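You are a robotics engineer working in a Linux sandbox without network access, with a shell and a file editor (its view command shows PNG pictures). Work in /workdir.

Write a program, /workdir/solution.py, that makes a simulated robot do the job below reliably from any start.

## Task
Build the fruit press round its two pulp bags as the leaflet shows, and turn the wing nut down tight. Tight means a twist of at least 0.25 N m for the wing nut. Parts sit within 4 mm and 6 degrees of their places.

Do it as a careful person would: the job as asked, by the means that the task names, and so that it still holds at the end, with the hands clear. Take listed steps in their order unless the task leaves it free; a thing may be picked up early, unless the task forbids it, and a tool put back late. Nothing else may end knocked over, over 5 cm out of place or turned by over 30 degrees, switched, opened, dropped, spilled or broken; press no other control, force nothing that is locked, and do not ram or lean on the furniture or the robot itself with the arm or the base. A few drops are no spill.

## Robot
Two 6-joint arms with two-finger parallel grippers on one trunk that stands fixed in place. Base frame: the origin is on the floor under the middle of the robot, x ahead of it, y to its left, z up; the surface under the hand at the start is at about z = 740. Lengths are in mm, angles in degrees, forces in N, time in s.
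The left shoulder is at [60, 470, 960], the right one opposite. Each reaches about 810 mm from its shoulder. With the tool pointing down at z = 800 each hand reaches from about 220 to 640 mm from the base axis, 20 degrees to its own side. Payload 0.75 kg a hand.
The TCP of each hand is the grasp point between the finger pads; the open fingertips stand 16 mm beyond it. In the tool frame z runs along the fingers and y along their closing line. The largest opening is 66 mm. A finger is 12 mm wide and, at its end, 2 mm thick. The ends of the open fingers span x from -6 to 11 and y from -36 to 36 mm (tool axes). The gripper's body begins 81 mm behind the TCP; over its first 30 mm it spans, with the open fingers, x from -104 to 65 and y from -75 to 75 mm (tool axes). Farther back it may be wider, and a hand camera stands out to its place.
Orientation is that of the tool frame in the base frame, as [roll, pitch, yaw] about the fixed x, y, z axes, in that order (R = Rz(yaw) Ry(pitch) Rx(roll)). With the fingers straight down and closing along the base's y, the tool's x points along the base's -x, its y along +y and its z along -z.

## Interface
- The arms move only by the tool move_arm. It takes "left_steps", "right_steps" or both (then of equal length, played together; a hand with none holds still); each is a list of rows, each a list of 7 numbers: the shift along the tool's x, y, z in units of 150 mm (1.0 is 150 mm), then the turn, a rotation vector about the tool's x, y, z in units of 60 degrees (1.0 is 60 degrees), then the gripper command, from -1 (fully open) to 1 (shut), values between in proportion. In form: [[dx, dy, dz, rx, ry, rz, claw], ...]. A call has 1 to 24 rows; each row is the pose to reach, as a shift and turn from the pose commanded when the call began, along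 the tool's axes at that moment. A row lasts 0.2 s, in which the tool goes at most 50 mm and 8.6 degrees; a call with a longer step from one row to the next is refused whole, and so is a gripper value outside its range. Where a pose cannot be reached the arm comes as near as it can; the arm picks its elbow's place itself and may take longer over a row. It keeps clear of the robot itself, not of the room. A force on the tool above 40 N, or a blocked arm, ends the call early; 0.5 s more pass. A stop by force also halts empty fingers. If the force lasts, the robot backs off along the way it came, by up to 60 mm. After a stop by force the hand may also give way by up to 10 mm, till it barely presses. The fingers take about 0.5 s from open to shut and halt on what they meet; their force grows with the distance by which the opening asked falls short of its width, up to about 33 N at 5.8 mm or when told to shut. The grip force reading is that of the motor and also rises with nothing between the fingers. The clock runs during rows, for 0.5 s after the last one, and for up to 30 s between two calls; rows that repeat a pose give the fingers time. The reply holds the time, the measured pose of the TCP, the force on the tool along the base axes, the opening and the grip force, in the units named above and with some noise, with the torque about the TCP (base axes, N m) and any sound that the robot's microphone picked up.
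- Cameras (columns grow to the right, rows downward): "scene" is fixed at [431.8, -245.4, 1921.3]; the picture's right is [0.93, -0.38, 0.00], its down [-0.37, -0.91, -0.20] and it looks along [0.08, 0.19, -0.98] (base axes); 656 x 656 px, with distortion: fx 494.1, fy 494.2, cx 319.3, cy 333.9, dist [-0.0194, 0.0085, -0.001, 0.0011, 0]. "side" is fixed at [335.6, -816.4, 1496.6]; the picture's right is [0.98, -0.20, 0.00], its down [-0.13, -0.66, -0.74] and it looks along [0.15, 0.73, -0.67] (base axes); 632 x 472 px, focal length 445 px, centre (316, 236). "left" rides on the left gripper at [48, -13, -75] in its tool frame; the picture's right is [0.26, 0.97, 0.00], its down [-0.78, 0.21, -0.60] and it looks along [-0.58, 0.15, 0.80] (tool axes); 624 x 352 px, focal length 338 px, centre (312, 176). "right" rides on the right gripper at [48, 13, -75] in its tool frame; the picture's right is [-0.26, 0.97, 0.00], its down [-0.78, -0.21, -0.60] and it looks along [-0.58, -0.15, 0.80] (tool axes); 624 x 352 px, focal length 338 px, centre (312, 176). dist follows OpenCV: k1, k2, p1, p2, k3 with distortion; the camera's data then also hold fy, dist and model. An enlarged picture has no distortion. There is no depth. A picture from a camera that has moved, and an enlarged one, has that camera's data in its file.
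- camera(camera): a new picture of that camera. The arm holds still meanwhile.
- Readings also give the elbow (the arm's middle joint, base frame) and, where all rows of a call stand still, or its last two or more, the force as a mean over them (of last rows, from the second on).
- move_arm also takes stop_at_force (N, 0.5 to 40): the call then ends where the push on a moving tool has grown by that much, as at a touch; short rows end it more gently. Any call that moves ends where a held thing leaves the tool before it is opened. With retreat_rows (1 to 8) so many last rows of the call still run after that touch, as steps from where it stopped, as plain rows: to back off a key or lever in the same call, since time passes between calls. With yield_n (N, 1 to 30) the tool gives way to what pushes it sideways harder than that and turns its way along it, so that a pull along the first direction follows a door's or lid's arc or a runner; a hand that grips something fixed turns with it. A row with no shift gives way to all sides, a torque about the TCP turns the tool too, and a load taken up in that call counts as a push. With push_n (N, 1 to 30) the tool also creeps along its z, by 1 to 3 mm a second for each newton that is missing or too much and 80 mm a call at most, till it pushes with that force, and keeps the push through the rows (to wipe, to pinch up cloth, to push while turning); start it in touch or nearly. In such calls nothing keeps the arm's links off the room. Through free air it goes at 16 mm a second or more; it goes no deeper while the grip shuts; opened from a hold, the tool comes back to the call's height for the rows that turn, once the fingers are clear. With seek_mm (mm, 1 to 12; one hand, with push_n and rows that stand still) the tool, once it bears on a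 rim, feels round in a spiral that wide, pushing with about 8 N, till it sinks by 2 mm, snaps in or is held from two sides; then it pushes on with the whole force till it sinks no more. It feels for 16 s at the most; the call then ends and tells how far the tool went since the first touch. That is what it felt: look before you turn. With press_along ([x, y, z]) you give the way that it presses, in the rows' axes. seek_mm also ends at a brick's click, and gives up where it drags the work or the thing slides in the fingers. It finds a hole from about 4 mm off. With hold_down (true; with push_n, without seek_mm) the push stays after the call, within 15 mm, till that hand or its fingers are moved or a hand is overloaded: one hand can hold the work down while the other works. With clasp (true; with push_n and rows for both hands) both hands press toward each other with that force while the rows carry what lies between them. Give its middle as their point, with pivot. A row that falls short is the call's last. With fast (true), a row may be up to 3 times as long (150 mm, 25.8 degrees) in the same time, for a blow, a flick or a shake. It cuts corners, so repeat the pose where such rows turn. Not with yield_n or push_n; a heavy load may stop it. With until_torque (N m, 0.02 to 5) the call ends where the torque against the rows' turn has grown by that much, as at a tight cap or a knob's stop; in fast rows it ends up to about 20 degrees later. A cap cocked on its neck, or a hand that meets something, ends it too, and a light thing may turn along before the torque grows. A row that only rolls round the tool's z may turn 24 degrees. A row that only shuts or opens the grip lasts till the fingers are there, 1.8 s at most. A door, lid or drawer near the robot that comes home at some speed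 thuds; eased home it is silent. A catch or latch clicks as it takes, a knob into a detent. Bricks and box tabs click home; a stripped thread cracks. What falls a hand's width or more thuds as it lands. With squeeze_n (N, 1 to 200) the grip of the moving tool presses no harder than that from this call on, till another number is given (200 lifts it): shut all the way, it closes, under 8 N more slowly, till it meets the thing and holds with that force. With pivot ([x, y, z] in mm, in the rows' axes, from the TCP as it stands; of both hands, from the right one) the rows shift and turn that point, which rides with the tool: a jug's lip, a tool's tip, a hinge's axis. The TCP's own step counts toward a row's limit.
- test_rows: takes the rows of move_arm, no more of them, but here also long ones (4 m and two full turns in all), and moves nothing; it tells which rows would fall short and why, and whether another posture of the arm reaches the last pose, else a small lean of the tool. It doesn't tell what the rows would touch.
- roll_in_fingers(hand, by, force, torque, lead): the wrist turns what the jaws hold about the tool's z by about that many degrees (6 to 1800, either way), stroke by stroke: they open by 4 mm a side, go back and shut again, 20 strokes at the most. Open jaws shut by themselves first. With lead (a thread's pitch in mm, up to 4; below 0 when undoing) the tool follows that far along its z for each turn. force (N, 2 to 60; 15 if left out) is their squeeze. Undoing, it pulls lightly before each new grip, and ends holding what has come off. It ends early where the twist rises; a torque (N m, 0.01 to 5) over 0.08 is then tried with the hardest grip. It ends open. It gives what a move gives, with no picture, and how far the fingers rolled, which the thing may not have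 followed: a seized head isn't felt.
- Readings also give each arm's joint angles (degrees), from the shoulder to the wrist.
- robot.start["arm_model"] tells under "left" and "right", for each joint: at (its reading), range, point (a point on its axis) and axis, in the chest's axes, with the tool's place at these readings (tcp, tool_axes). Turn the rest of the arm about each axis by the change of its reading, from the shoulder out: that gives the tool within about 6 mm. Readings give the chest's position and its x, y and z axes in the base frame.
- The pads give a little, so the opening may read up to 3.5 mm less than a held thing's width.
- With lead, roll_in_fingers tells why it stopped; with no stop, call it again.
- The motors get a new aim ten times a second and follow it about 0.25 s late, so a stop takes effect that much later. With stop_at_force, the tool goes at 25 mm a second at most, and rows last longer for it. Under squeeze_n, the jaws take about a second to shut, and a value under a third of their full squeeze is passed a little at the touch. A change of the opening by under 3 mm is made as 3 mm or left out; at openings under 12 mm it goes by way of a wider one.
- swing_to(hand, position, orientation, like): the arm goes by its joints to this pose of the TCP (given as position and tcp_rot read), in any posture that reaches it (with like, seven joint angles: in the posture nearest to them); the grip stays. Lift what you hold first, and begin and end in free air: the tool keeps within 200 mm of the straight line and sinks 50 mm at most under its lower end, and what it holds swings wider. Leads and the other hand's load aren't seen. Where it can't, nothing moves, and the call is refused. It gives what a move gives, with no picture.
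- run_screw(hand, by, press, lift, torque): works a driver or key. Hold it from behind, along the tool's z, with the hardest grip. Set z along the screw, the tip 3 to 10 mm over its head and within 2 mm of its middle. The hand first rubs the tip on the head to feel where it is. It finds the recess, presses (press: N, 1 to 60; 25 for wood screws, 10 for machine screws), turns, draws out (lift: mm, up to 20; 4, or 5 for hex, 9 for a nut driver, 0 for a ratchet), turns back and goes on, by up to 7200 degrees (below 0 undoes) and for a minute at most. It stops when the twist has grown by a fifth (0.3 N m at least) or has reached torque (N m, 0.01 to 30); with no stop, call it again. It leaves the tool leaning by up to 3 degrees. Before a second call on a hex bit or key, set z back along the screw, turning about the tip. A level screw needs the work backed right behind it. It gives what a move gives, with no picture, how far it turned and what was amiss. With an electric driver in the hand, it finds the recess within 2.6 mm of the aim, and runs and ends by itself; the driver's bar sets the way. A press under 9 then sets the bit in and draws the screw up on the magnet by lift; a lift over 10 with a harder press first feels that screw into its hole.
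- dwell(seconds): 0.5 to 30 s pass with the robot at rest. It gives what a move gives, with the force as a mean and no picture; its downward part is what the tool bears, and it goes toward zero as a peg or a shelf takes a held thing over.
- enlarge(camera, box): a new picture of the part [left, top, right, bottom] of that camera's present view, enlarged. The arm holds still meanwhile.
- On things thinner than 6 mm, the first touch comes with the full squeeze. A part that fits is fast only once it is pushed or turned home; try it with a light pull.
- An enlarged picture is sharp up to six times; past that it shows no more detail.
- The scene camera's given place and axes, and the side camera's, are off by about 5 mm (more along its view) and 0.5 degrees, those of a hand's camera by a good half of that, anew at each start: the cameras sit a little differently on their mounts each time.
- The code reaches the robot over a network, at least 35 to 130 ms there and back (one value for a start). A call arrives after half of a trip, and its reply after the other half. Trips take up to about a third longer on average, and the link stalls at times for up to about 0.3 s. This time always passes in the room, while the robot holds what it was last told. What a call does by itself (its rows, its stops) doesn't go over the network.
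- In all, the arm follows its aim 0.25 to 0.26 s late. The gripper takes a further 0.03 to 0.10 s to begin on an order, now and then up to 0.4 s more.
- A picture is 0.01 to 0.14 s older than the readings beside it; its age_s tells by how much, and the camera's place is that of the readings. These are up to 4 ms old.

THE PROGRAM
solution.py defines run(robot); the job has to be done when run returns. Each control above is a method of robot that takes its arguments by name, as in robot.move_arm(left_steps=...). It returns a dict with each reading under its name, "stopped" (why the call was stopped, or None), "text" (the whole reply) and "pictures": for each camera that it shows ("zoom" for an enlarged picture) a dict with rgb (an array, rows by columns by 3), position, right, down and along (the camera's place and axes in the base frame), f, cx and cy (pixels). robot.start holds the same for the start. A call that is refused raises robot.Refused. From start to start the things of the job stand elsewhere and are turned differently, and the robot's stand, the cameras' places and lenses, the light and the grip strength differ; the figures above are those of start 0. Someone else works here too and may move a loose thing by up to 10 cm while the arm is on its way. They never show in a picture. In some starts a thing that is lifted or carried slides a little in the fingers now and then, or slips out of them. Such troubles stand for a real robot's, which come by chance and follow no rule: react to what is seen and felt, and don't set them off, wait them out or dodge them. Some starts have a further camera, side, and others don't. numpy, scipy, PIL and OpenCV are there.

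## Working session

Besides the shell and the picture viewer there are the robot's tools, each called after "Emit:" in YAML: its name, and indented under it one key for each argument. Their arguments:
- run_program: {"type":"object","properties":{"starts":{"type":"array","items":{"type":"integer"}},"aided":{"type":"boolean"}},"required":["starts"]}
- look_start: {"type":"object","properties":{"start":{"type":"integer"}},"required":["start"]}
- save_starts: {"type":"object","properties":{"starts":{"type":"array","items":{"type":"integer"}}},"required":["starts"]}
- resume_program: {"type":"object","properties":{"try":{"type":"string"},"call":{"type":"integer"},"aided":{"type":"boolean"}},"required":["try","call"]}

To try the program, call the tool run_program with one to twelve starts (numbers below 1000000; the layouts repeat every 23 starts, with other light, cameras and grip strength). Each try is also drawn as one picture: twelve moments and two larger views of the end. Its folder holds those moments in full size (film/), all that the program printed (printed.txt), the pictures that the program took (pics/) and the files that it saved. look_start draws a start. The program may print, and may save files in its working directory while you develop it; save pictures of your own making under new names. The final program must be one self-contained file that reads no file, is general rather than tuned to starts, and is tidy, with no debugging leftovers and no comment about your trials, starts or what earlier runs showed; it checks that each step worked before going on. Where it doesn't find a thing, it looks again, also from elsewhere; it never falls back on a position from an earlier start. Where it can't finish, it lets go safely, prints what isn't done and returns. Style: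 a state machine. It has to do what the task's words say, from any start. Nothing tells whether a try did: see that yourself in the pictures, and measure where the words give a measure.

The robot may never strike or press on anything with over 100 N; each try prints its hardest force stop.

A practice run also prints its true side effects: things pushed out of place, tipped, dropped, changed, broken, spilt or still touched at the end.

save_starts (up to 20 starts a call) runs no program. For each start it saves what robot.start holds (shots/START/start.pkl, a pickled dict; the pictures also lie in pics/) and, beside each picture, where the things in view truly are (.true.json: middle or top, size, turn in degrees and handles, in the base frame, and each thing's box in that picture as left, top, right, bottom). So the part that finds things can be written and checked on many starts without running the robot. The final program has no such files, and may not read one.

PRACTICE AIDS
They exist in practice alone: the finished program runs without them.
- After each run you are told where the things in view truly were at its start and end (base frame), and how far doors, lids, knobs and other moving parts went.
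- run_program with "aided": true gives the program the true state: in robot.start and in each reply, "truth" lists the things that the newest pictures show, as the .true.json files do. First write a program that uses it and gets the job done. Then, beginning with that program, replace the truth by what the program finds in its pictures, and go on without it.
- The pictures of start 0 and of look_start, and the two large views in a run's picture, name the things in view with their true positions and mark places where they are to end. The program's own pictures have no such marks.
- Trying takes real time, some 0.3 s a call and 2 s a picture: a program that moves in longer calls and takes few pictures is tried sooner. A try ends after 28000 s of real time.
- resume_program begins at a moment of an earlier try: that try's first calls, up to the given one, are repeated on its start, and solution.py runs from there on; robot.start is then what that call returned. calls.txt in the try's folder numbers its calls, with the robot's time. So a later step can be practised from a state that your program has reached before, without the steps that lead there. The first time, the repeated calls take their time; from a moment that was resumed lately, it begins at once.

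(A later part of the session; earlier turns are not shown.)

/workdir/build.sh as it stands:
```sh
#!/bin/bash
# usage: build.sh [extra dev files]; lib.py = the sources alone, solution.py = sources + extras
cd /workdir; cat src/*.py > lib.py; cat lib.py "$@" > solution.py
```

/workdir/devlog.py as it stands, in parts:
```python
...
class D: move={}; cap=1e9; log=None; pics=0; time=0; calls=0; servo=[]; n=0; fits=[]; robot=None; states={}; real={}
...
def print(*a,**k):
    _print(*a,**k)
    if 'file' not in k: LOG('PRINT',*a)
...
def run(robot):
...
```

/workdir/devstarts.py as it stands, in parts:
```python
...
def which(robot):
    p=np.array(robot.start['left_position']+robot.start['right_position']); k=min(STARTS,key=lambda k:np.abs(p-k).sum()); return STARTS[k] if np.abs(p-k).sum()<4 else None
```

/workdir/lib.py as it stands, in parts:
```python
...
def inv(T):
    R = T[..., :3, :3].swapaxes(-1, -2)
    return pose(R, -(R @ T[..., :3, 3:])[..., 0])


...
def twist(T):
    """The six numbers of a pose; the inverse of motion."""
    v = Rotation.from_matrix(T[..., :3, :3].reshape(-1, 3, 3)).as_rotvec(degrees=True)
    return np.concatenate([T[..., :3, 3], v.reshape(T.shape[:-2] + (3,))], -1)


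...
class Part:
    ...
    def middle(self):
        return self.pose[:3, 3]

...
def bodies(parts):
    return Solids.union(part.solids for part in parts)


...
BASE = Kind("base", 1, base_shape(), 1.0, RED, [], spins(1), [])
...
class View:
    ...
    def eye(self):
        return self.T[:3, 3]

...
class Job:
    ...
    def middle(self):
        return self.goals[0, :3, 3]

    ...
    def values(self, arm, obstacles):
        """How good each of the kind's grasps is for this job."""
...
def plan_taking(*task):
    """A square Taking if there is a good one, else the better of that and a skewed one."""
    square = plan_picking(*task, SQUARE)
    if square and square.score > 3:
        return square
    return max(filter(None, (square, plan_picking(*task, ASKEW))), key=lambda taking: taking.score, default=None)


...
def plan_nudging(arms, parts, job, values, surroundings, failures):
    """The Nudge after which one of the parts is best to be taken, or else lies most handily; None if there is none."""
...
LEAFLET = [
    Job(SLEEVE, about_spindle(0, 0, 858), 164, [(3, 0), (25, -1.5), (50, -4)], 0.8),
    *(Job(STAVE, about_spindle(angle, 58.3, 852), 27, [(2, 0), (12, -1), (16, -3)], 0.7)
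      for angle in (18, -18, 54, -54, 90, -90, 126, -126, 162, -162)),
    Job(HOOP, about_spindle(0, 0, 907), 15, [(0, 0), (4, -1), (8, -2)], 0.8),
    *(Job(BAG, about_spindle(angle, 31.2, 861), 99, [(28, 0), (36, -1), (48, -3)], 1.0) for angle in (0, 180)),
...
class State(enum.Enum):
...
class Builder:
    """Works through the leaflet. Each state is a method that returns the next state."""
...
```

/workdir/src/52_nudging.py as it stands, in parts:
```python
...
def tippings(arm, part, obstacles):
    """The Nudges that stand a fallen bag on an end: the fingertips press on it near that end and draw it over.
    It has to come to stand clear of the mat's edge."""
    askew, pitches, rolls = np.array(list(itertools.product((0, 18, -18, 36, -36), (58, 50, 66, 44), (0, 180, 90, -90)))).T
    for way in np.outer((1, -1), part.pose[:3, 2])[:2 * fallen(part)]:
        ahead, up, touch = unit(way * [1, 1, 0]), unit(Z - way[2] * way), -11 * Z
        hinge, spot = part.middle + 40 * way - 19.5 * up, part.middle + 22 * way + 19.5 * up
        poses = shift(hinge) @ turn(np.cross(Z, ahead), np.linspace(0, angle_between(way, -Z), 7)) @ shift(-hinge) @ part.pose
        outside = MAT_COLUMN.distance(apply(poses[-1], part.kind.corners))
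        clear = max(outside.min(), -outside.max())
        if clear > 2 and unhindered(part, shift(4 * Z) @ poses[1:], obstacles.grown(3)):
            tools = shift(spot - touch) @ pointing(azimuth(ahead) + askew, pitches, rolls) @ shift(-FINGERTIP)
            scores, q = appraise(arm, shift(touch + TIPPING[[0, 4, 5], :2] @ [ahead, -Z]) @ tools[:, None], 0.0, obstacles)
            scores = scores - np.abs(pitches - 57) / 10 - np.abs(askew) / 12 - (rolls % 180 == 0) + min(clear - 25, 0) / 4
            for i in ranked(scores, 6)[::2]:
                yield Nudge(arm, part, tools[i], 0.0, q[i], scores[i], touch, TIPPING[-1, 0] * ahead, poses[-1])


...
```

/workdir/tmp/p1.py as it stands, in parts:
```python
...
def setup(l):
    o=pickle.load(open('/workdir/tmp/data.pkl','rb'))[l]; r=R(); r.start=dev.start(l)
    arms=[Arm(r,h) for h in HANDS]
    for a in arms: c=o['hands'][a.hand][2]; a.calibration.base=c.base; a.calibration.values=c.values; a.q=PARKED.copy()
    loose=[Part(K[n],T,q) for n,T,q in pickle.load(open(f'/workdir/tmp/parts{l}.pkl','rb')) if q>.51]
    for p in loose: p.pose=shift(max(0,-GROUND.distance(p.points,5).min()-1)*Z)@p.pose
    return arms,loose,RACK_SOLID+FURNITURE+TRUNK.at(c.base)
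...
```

```bash
cd /workdir && sed -i 's/(58, 50, 66, 44), (0, 180, 90, -90)/(58, 51, 44), (0, 180, 90, -90)/' src/52_nudging.py && ./build.sh && ./py tmp/t1.py 9 10 1 && cat tmp/p1.py | tail -32 && cat devstarts.py
```

```text
9 bag[ 152 -135 762] ax[ 0.5 0.8 -0 ] up-0.9
  top r tip[ 152 -135 801] dir[ 0.5 0.2 -0.8] x-0.6 q[ 29 59 52 -11 34 13] stroke[ 50 -69  0] to [ 202 -204 762] ax[ 0.5 0.8 -0 ] sc 0.2
  TIP r tip[ 190 -222 793] dir[ 0.5 0.2 -0.8] x0.0 q[19 61 47 -1 41 87] stroke[-45 -71  0] to [ 170 -254 783] ax[0 0 1] sc -5.0 -> take 8 4s
10 bag[ 31 -494 761] ax[ 0.1 1 -0.1] up-1.0
  top r tip[ 31 -494 800] dir[ 0.2 -0.3 -0.9] x-0.4 q[ 3 34 96 -32 42 83] stroke[-32 -44  0] to [ -1 -538 761] ax[ 0.1 1 -0.1] sc 3.4
  TIP r tip[  1 -515 790] dir[-0 -0.5 -0.8] x0.0 q[ 6 41 88 -36 63 29] stroke[ 6 84 -0] to [  3 -481 778] ax[ 0 0 -1] sc 4.7 -> take 13 3s
1 bag[ -30 -477 762] ax[ 0.7 -0.7 0.1] up-1.0
  top r tip[ -30 -477 801] dir[ 0.3 -0.3 -0.9] x-0.4 q[ 11 32 100 -34 39 79] stroke[ -0 -55  0] to [ -30 -532 762] ax[ 0.7 -0.7 0.1] sc 3.4
  TIP r tip[ -47 -516 791] dir[ 0.4 -0.4 -0.8] x0.0 q[ 10 30 110 -55 33  9] stroke[-61 58 -0] to [ -71 -492 779] ax[ 0 -0 1] sc 1.1 -> take 5 3s
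import sys
K={k.name:k for k in KINDS}
class R: pass
def setup(l):
    o=pickle.load(open('/workdir/tmp/data.pkl','rb'))[l]; r=R(); r.start=dev.start(l)
    arms=[Arm(r,h) for h in HANDS]
    for a in arms: c=o['hands'][a.hand][2]; a.calibration.base=c.base; a.calibration.values=c.values; a.q=PARKED.copy()
    loose=[Part(K[n],T,q) for n,T,q in pickle.load(open(f'/workdir/tmp/parts{l}.pkl','rb')) if q>.51]
    for p in loose: p.pose=shift(max(0,-GROUND.distance(p.points,5).min()-1)*Z)@p.pose
    return arms,loose,RACK_SOLID+FURNITURE+TRUNK.at(c.base)
def one(l):
    arms,loose,stands=setup(l); built=[Part(BASE,np.eye(4))]; out=f'{l}:'; t=time.process_time(); fails=[]
    for job in LEAFLET:
        parts=[p for p in loose if p.kind is job.kind]
        sur=lambda but:stands+bodies(p for p in loose+built if p is not but)
        V={a:job.values(a,sur(None)) for a in arms}; tk=None
        for tag,st in (('',SQUARE),('~',ASKEW)):
            if parts and not tk: tk=plan_picking(arms,parts,job,V,sur,st,[]); tg=tag
        if tk:
            loose.remove(tk.part); w='' if not tk.taker else 'v' if tk.taker is tk.arm else '>'
            if tg or tk.score<6 or w=='v': out+=f' {job.kind.name[:2]}{tg}{w}{tk.score:.0f}'
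        elif parts:
            p=parts[0]; fails.append((l,len(built),[(x.kind.name,x.pose) for x in loose],loose.index(p))); loose.remove(p); a=min(arms,key=lambda a:np.linalg.norm(p.middle-a.shoulder)); d=p.middle-a.shoulder
            out+=f' FAIL-{job.kind.name}{p.middle.round().astype(int).tolist()} r{np.hypot(*d[:2]):.0f} up{p.pose[2,:3].round(1).tolist()} az{(azimuth(p.pose[:,2 if abs(p.pose[2,2])<.7 else 1])-azimuth(d)+90)%180-90:.0f}'.replace(', ',',')
        built.append(Part(job.kind,job.goals[0]))
    pickle.dump(fails,open(f'/workdir/tmp/fails{l}.pkl','wb'))
    return out+f' {time.process_time()-t:.0f}s'
if __name__=='__main__':
    for k in KINDS: t=time.process_time(); print(k.name,Grasps.of(k).poses.shape[:2],round(time.process_time()-t,2),end='; ')
    print()
    from multiprocessing import Pool
    for o in Pool(2).imap(one,list(map(int,sys.argv[1:])) or range(23)): print(o)
STARTS={(334,113,1005,269,-104,1074):0,(322,147,1035,310,-171,1106):1,(282,62,1065,349,-229,1070):2,(330,126,1037,275,-89,1081):3,(338,99,1043,268,-104,1066):4,(344,78,1033,296,-193,1132):5,(345,69,1004,343,-238,1042):6,(328,130,1005,324,-138,1005):7,(325,138,1030,264,-116,1072):8,(273,94,1085,325,-137,1039):9,(281,68,1045,316,-158,1093):10,(344,74,1004,322,-145,1049):11,(274,91,1076,314,-163,1106):12,(308,175,1060,340,-91,1004):13,(319,152,1063,334,-115,1005):14,(332,119,1005,325,-137,1062):15,(324,141,1005,304,-180,1097):16,(332,119,1005,302,-184,1107):17,(340,95,1004,330,-126,1004):18,(344,76,1004,341,-240,1063):19,(266,113,1073,272,-95,1078):20,(377,179,1005,335,-109,1005):21,(304,180,1102,321,-144,1005):22,(315,161,1064,326,-132,1006):23,(335,110,1005,304,-180,1094):24,(348,54,1004,315,-160,1082):25,(324,140,1035,332,-120,1005):26,(338,101,1048,326,-133,1051):27,(345,71,1004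,407,-358,1067):28,(282,60,1082,443,-334,1045):29,(340,94,1004,270,-102,1072):30,(308,174,1105,278,-77,1078):31,(335,112,1027,390,-217,1006):32,(337,105,1005,350,-228,1059):33,(344,75,1004,378,-176,1005):34,(266,113,1088,313,-165,1063):35,(323,144,1061,335,-111,1005):36,(316,158,1051,333,-114,1005):37,(338,102,1004,320,-148,1006):38,(327,134,1036,321,-145,1005):39}
def which(robot):
    p=np.array(robot.start['left_position']+robot.start['right_position']); k=min(STARTS,key=lambda k:np.abs(p-k).sum()); return STARTS[k] if np.abs(p-k).sum()<4 else None
```

```bash
cd /workdir && cat tmp/p5.py; ls -la tmp/fails*.pkl | awk '$5>20{print $9,$5}' | tr '\n' ' '
```

```text
import sys; sys.path.insert(0,'/workdir/tmp')
from p4 import *
def go(l):
    out=''
    for f in pickle.load(open(f'/workdir/tmp/fails{l}.pkl','rb')):
        arms,loose,p,job,sur=case(l,f); V={a:job.values(a,sur(None)) for a in arms}; out+=f'{l} {p.kind.name}{p.middle.round()}'; t=time.process_time()
        for i in range(3):
            tk=plan_picking(arms,[p],job,V,sur,[],SQUARE) or plan_picking(arms,[p],job,V,sur,[],ASKEW)
            if tk: out+=f' -> take {tk.score:.0f}'; break
            n=plan_nudging(arms,[p],job,V,sur,[])
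            if not n: out+=' NONE'; break
            out+=f' | {n.arm.hand[0]} tip{apply(n.tool,FINGERTIP[None])[0].round()} dir{n.tool[:3,2].round(1)} stroke{n.stroke[:2].round()} turn {twist(n.outcome@inv(p.pose))[5]:.0f}'; p.pose=n.outcome
        out+=f' {time.process_time()-t:.0f}s\n'
    return out.replace('  ',' ').replace('. ',' ').replace('.]',']')
if __name__=='__main__':
    from multiprocessing import Pool
    for o in Pool(2).imap(go,list(map(int,sys.argv[1:])) or range(23)): print(o,end='')
tmp/fails1.pkl 2104 tmp/fails14.pkl 1811 tmp/fails15.pkl 2049 tmp/fails17.pkl 2049 tmp/fails18.pkl 1975 tmp/fails22.pkl 1811 tmp/fails4.pkl 1867 tmp/fails5.pkl 1811 tmp/fails7.pkl 1308 tmp/fails8.pkl 1811 
```

```bash
cd /workdir && cat > tmp/p6.py <<'EOF'
import sys; sys.path.insert(0,'/workdir/tmp')
from p4 import *
def go(l):
    arms,loose,stands=setup(l); built=[Part(BASE,np.eye(4))]; out=f'{l}:'; t=time.process_time()
    sur=lambda but:stands+bodies(p for p in loose+built if p is not but)
    for job in LEAFLET:
        parts=[p for p in loose if p.kind is job.kind]; V={a:job.values(a,sur(None)) for a in arms}; F=[]
        for i in range(5):
            tk=parts and plan_taking(arms,parts,job,V,sur,F)
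            if tk:
                loose.remove(tk.part); w='' if not tk.taker else 'v' if tk.taker is tk.arm else '>'
                if tk.score<3 or w=='v': out+=f' {job.kind.name[:2]}{w}{tk.score:.0f}'
                break
            n=parts and plan_nudging(arms,parts,job,V,sur,F)
            if not n: out+=f' NONE-{job.kind.name}'; break
            out+=f' |{n.part.kind.name}{n.part.middle.round()} {"TIP" if n.tips else "top" if n.touch[2]<-3 else "side"} {n.arm.hand[0]} {n.stroke[:2].round()} turn{twist(n.outcome@inv(n.part.pose))[5]:.0f}|'; F.append(n.tool); n.part.pose=n.outcome
        else: out+=' STUCK'
        built.append(Part(job.kind,job.goals[0]))
    return (out+f' {time.process_time()-t:.0f}s').replace('  ',' ').replace('. ',' ').replace('.]',']')
if __name__=='__main__':
    from multiprocessing import Pool
    for o in Pool(2).imap(go,list(map(int,sys.argv[1:])) or range(23)): print(o,flush=True)
EOF
time ./py tmp/p6.py
```

```text
0: st>2 28s
1: |stave[111 296 757] top l [ 0 120] turn0| |stave[110 144 757] top l [26 81] turn0| st>-2 ba>-1 |bag[ -30 -477 762] top r [ -0 -55] turn0| |bag[ -30 -532 762] TIP r [-61 58] turn0| bo>0 56s
2: st>2 23s
3: stv6 21s
4: st>-1 |bag[ 174 -315 763] side r [54 -9] turn0| |bag[ 229 -324 763] TIP r [-83 -13] turn-0| 52s
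5: |stave[-45 135 757] top l [-114 -37] turn0| bav2 44s
6: 26s
7: |bag[ 174 -351 762] top r [55 0] turn0| |bag[ 229 -351 762] TIP r [-81 -23] turn-0| ba2 46s
8: |stave[ 99 -133 758] top r [-114 -37] turn0| 31s
9: |bag[ 152 -135 762] top r [ 71 -97] turn0| |bag[ 222 -232 762] TIP r [-45 -71] turn0| 26s
10: |bag[ 31 -494 761] top r [-32 -44] turn0| |bag[ -1 -538 761] TIP r [ 6 84] turn0| 28s
11: st2 29s
12: st2 31s
13: NONE-stave 24s
14: |stave[135 348 745] top l [ 0 55] turn0| 30s
15: stv6 |stave[ 20 131 757] top l [-120  0] turn0| |stave[131 180 752] top l [ 0 120] turn0| st>-3 51s
16: st2 |bag[ 165 -271 761] top r [ 69 -50] turn0| |bag[ 234 -321 761] TIP r [-59 -60] turn-0| 39s
17: |stave[-44 140 757] top l [-69 -50] turn0| |stave[121 226 754] top l [ 37 114] turn0| 54s
18: |stave[ 77 101 766] top l [81 26] turn0| 53s
19: |bag[ 168 -341 769] side r [69 50] turn0| |bag[ 237 -291 769] TIP r [-68 -49] turn0| 32s
20: 23s
21: ba>1 31s
22: st2 |stave[ 31 130 757] top l [-120  0] turn0| 37s
real	7m22.304s
user	13m33.015s
sys	0m2.800s
```

```bash
cd /workdir && for s in runs/020_*; do echo $s; grep -h "EXAMINED\|PRINT\|examine" $s/log.txt | cut -c1-160; done; ./lg 20 16 | tail -22 | cut -c1-200
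```

```text
runs/020_start1
145s c97 u28 PRINT NUDGE: the bag is not where it was
288s c215 u40 PRINT PICK: the bag is not where it was
runs/020_start10
149s c102 u26 PRINT NUDGE: the bag lies otherwise than it seemed
247s c173 u35 PRINT NUDGE: the bag is not where it was
runs/020_start16
264s c181 u36 PRINT PICK: the bag does not show clearly in the hand
273s c189 u39   EXAMINED moved [ -8.2  -1.4   7.8 -11.8  -5.  -10.3] pad [-0.3 -1.9 29.4]
273s c189 u39   fit10 examine
runs/020_start19
135s c97 u23 PRINT PICK: the bag is not where it was
268s c195 u40 PRINT PICK: the bag is not where it was
runs/020_start27
245s c174 u35 PRINT PICK: the bag is not where it was
runs/020_start30
204s c153 u32 PRINT PICK: the right hand did not get hold of the bag
runs/020_start32
244s c162 u44 PRINT CHOOSE: no bag can be taken
316s c218 u65 PRINT CHOOSE: no bag can be taken
runs/020_start33
197s c140 u29 PRINT NUDGE: the bag is not where it was
runs/020_start39
244s c183 u31 PRINT PICK: the bag is not where it was
runs/020_start4
runs/020_start7
146s c94 u36 PRINT PICK: the bag is not where it was
292s c198 u50 PRINT PICK: the bag is not where it was
runs/020_start9
209s c168 u27 PRINT PICK: the bag is not where it was
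314s c218 fit15 measure_load bag q0.72 views [88,89,90] d [-0.3 0.6 1.6 -0.2 -0.6 0.4] at [52.2 62.1 992.8]
316s c219 glide l 70mm miss [-0.2 -3.3 8.9] F [-11 6 -2] open 37.4
316s c220 pan q0.86 n186 [0 -0 -0.1]
316s c221 cam 92 q0.73 n86 [0.3 -0.4 0 ] [0.04,0.05,-0.03]
316s c222 cam 93 q0.88 n220 [0.2 0.2 0.4] [-0.0,-0.03,-0.0]
316s c222 fit16 measure_load bag q0.76 views [91,92,93] d [-0.6 0.2 -1.4 0.8 0.1 -0.1] at [30.9 -1.2 976.5]
318s c223 glide l 9mm miss [1.6 -0.4 4.2] F [-13 7 -3] open 37.4
319s c224 glide l 4mm miss [-0 -0.4 0 ] F [5 -1 -0] open 37.4
321s c225 glide l* 11mm miss [0.4 -1.1 5.5] F [1 -0 1] open 37.4
322s c226 glide l* 8mm miss [0.6 -0.6 2.6] F [-4 4 0] open 37.4
324s c227 glide l* 21mm miss [1.8 -1 6 ] F [2 0 1] open 37.4
325s c228 glide l* 6mm miss [1.7 -1.5 4.9] F [2 -1 -0] open 37.4
327s c229 glide l* 24mm miss [0.7 -1.5 5.2] F [1 -0 1] open 37.4
328s c230 glide l* 5mm miss [1.8 -1.6 5 ] F [1 -1 1] open 37.4
328s c231 pan q0.86 n183 [0.1 -0 -0.1]
328s c232 cam 95 q0.77 n68 [-0.1 0.1 -0.3] [0.09,0.06,0.09]
328s c233 cam 96 q0.86 n233 [0.2 0.2 0.1] [0.03,-0.0,-0.02]
328s c233 fit17 measure_load bag q0.82 views [94,95,96] d [0.3 -0.3 0.5 -0.2 -0 0.1] at [33.3 -1.3 888.2]
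330s c234 glide l 6mm miss [2.5 2.5 1.8] F [15 -9 -6] open 37.4
331s c235 glide l 3mm miss [1.5 2.3 -1.3] F [7 -3 -3] open 37.1
331s c235 cut off
331s c235 {'move_arm': 407,'enlarge': 90,'camera': 56,'dwell': 4,'swing_to': 1}
```

```bash
cd /workdir && ./lg 20 16 168 218 | grep -v "cam \|pan q" | cut -c1-200
```

```text
249s c168 glide r 2mm miss [1.1 0.6 2.3] F [4 1 -3] open 57.0
250s c169 glide r 2mm miss [0.7 0.4 0.3] F [12 4 -3] open 57.0
251s c170 jaws r 0 -> 44.1 force 25.7
253s c171 glide r 71mm miss [0.9 -1.3 0.9] F [0 0 -8] open 44.1
253s c173 fit9 look_in_hand bag q0.66 views [72,73] d [5.7 3.8 -10 -4 -10 8.1] at [185.8 -283.2 867.7]
253s c173 EXAMINE bag 
260s c175 swing r [78 27 89 -81 79 -157] 2 err [0.2 -0.4 0.8 -1.2 -0.2 0 ]
261s c176 glide r 3mm miss [0.8 1.5 2.1] F [-2 -8 -2] open 44.1
264s c179 glide r 1mm miss [0.5 1 1.5] F [1 8 -5] open 43.8
264s c181 PRINT PICK: the bag does not show clearly in the hand
264s c181 RECOVER bag 
267s c182 EXAMINE bag 
270s c183 swing r [72 12 112 -107 49 -142] 1 err [-0.1 -0.8 1.1 -0.3 -0.4 0.5]
270s c184 glide r 2mm miss [-1.9 -3.3 -3 ] F [-2 -8 -1] open 43.8
273s c187 glide r 3mm miss [-1.2 -0.3 -0.5] F [-1 -6 -2] open 43.8
273s c189 EXAMINED moved [-8.2 -1.4 7.8 -11.8 -5 -10.3] pad [-0.3 -1.9 29.4]
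273s c189 fit10 examine
273s c189 CARRY bag 
273s c189 HAND_OVER bag pass take bag[-139 25 1000] left w37 pad[-1 -19 -20] dir[-0.23,-0.97,-0.06] q[31 30 96 101 73 134] way[37 59 6] then None score 1.8 skew 0
278s c190 swing r [65 15 117 -133 42 -122] 1 err [-0.2 -0.1 1 -0.7 -0.1 0.7]
280s c191 glide r 3mm miss [-0.6 -2.2 -3.2] F [-2 -6 -1] open 43.8
280s c193 fit11 look_in_hand bag q0.66 views [82,83] d [-2.2 -0.5 0 -0.3 0.9 -2.7] at [-138 22.2 996.9]
281s c194 jaws l 53 -> 52.8 force 0.0
289s c196 swing l [22 30 94 95 80 137] 2 err [0.2 -0.4 -0.1 0.1 0.1 -0.2]
290s c197 glide l 8mm miss [-2.8 -0.5 0.4] F [1 0 3] open 52.8
290s c198 fit12 close_in bag q0.86 views [84] d [1.3 0 3.2 2 -4.1 -1.2] at [-136.7 22.2 1000.1]
292s c199 glide l 35mm miss [-1.8 -1.5 4.7] F [1 1 -5] open 52.8
292s c200 fit13 close_in bag q0.85 views [84,85] d [1.6 0.3 3.3 1.8 -4.3 -1.1] at [-136.3 22.5 1000.2]
293s c201 glide l 5mm miss [-0.1 -0.9 -0.5] F [0 -1 2] open 52.8
294s c202 glide l 33mm miss [0.4 0.5 2.1] F [8 -4 -3] open 52.8
296s c203 jaws l 0 -> 37.4 force 26.1
298s c204 jaws r 55 -> 54.9 force 0.0
300s c205 glide r 73mm miss [-1 -3 -1.3] F [3 7 -3] open 54.9
301s c206 glide l 1mm miss [-0.4 0.2 0.4] F [-2 1 -1] open 37.4
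301s c208 fit14 look_in_hand bag q0.69 views [86,87] d [0.8 -0.7 -0.2 -0.5 0 -0.4] at [-135.7 23.8 1001.7]
301s c208 CARRY bag 
301s c208 PUT bag put [31 0 861] drop 28 q[29 49 47 61 60 98] in[[10.0,32.0,10.0],[21.0,64.0,20.0]] back[-1 46 53] score 4.9
305s c209 swing l [23 45 50 62 66 95] 2 err [-0.1 -0.3 -0.4 0.1 -0 0.7]
306s c210 jaws r 66 -> 65.8 force 0.0
308s c211 swing_to [40 17 0 94 -109 -14 -107] [40.1,16.8,0.0,95.0,-110.2,-13.6,-106.0]
312s c213 swing r [22 32 73 -99 -49 -96] 2 err [-0.3 0.5 0.5 -0.1 -0.5 -0.3]
313s c214 glide r 6mm miss [-1.6 -0.4 -4.4] F [-1 -2 -2] open 65.8
314s c215 glide l 4mm miss [0.7 -1.5 6.1] F [-14 5 -4] open 37.4
314s c218 fit15 measure_load bag q0.72 views [88,89,90] d [-0.3 0.6 1.6 -0.2 -0.6 0.4] at [52.2 62.1 992.8]
```

View /workdir/runs/020_start16/fits/010.jpg

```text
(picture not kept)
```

```bash
cd /workdir && cp tmp/m_exp.py tmp/m_tips.py && cat > tmp/m_exp.py <<'EOF'
def main(b):
    s=which(b.cell.robot); D.cap=2200
    if s==32: D.cap=900; b.jobs=LEAFLET[12:14]; Builder.crank=lambda b:State.FINISH
    b.run()
EOF
./build.sh devlog.py devstarts.py tmp/m_exp.py && timeout 550 ./py mock.py 9 10 2>&1 | tail -12
```

```text
9: sim 1213s pics 423 calls 1056 cpu 69 | The press is built and the wing nut is tight.
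10: sim 1169s pics 419 calls 1039 cpu 75 | EXAMINE: the bag does not show clearly in the hand | EXAMINE: the board does not show clearly in the hand | The press is built and the wing nut is tight.
```

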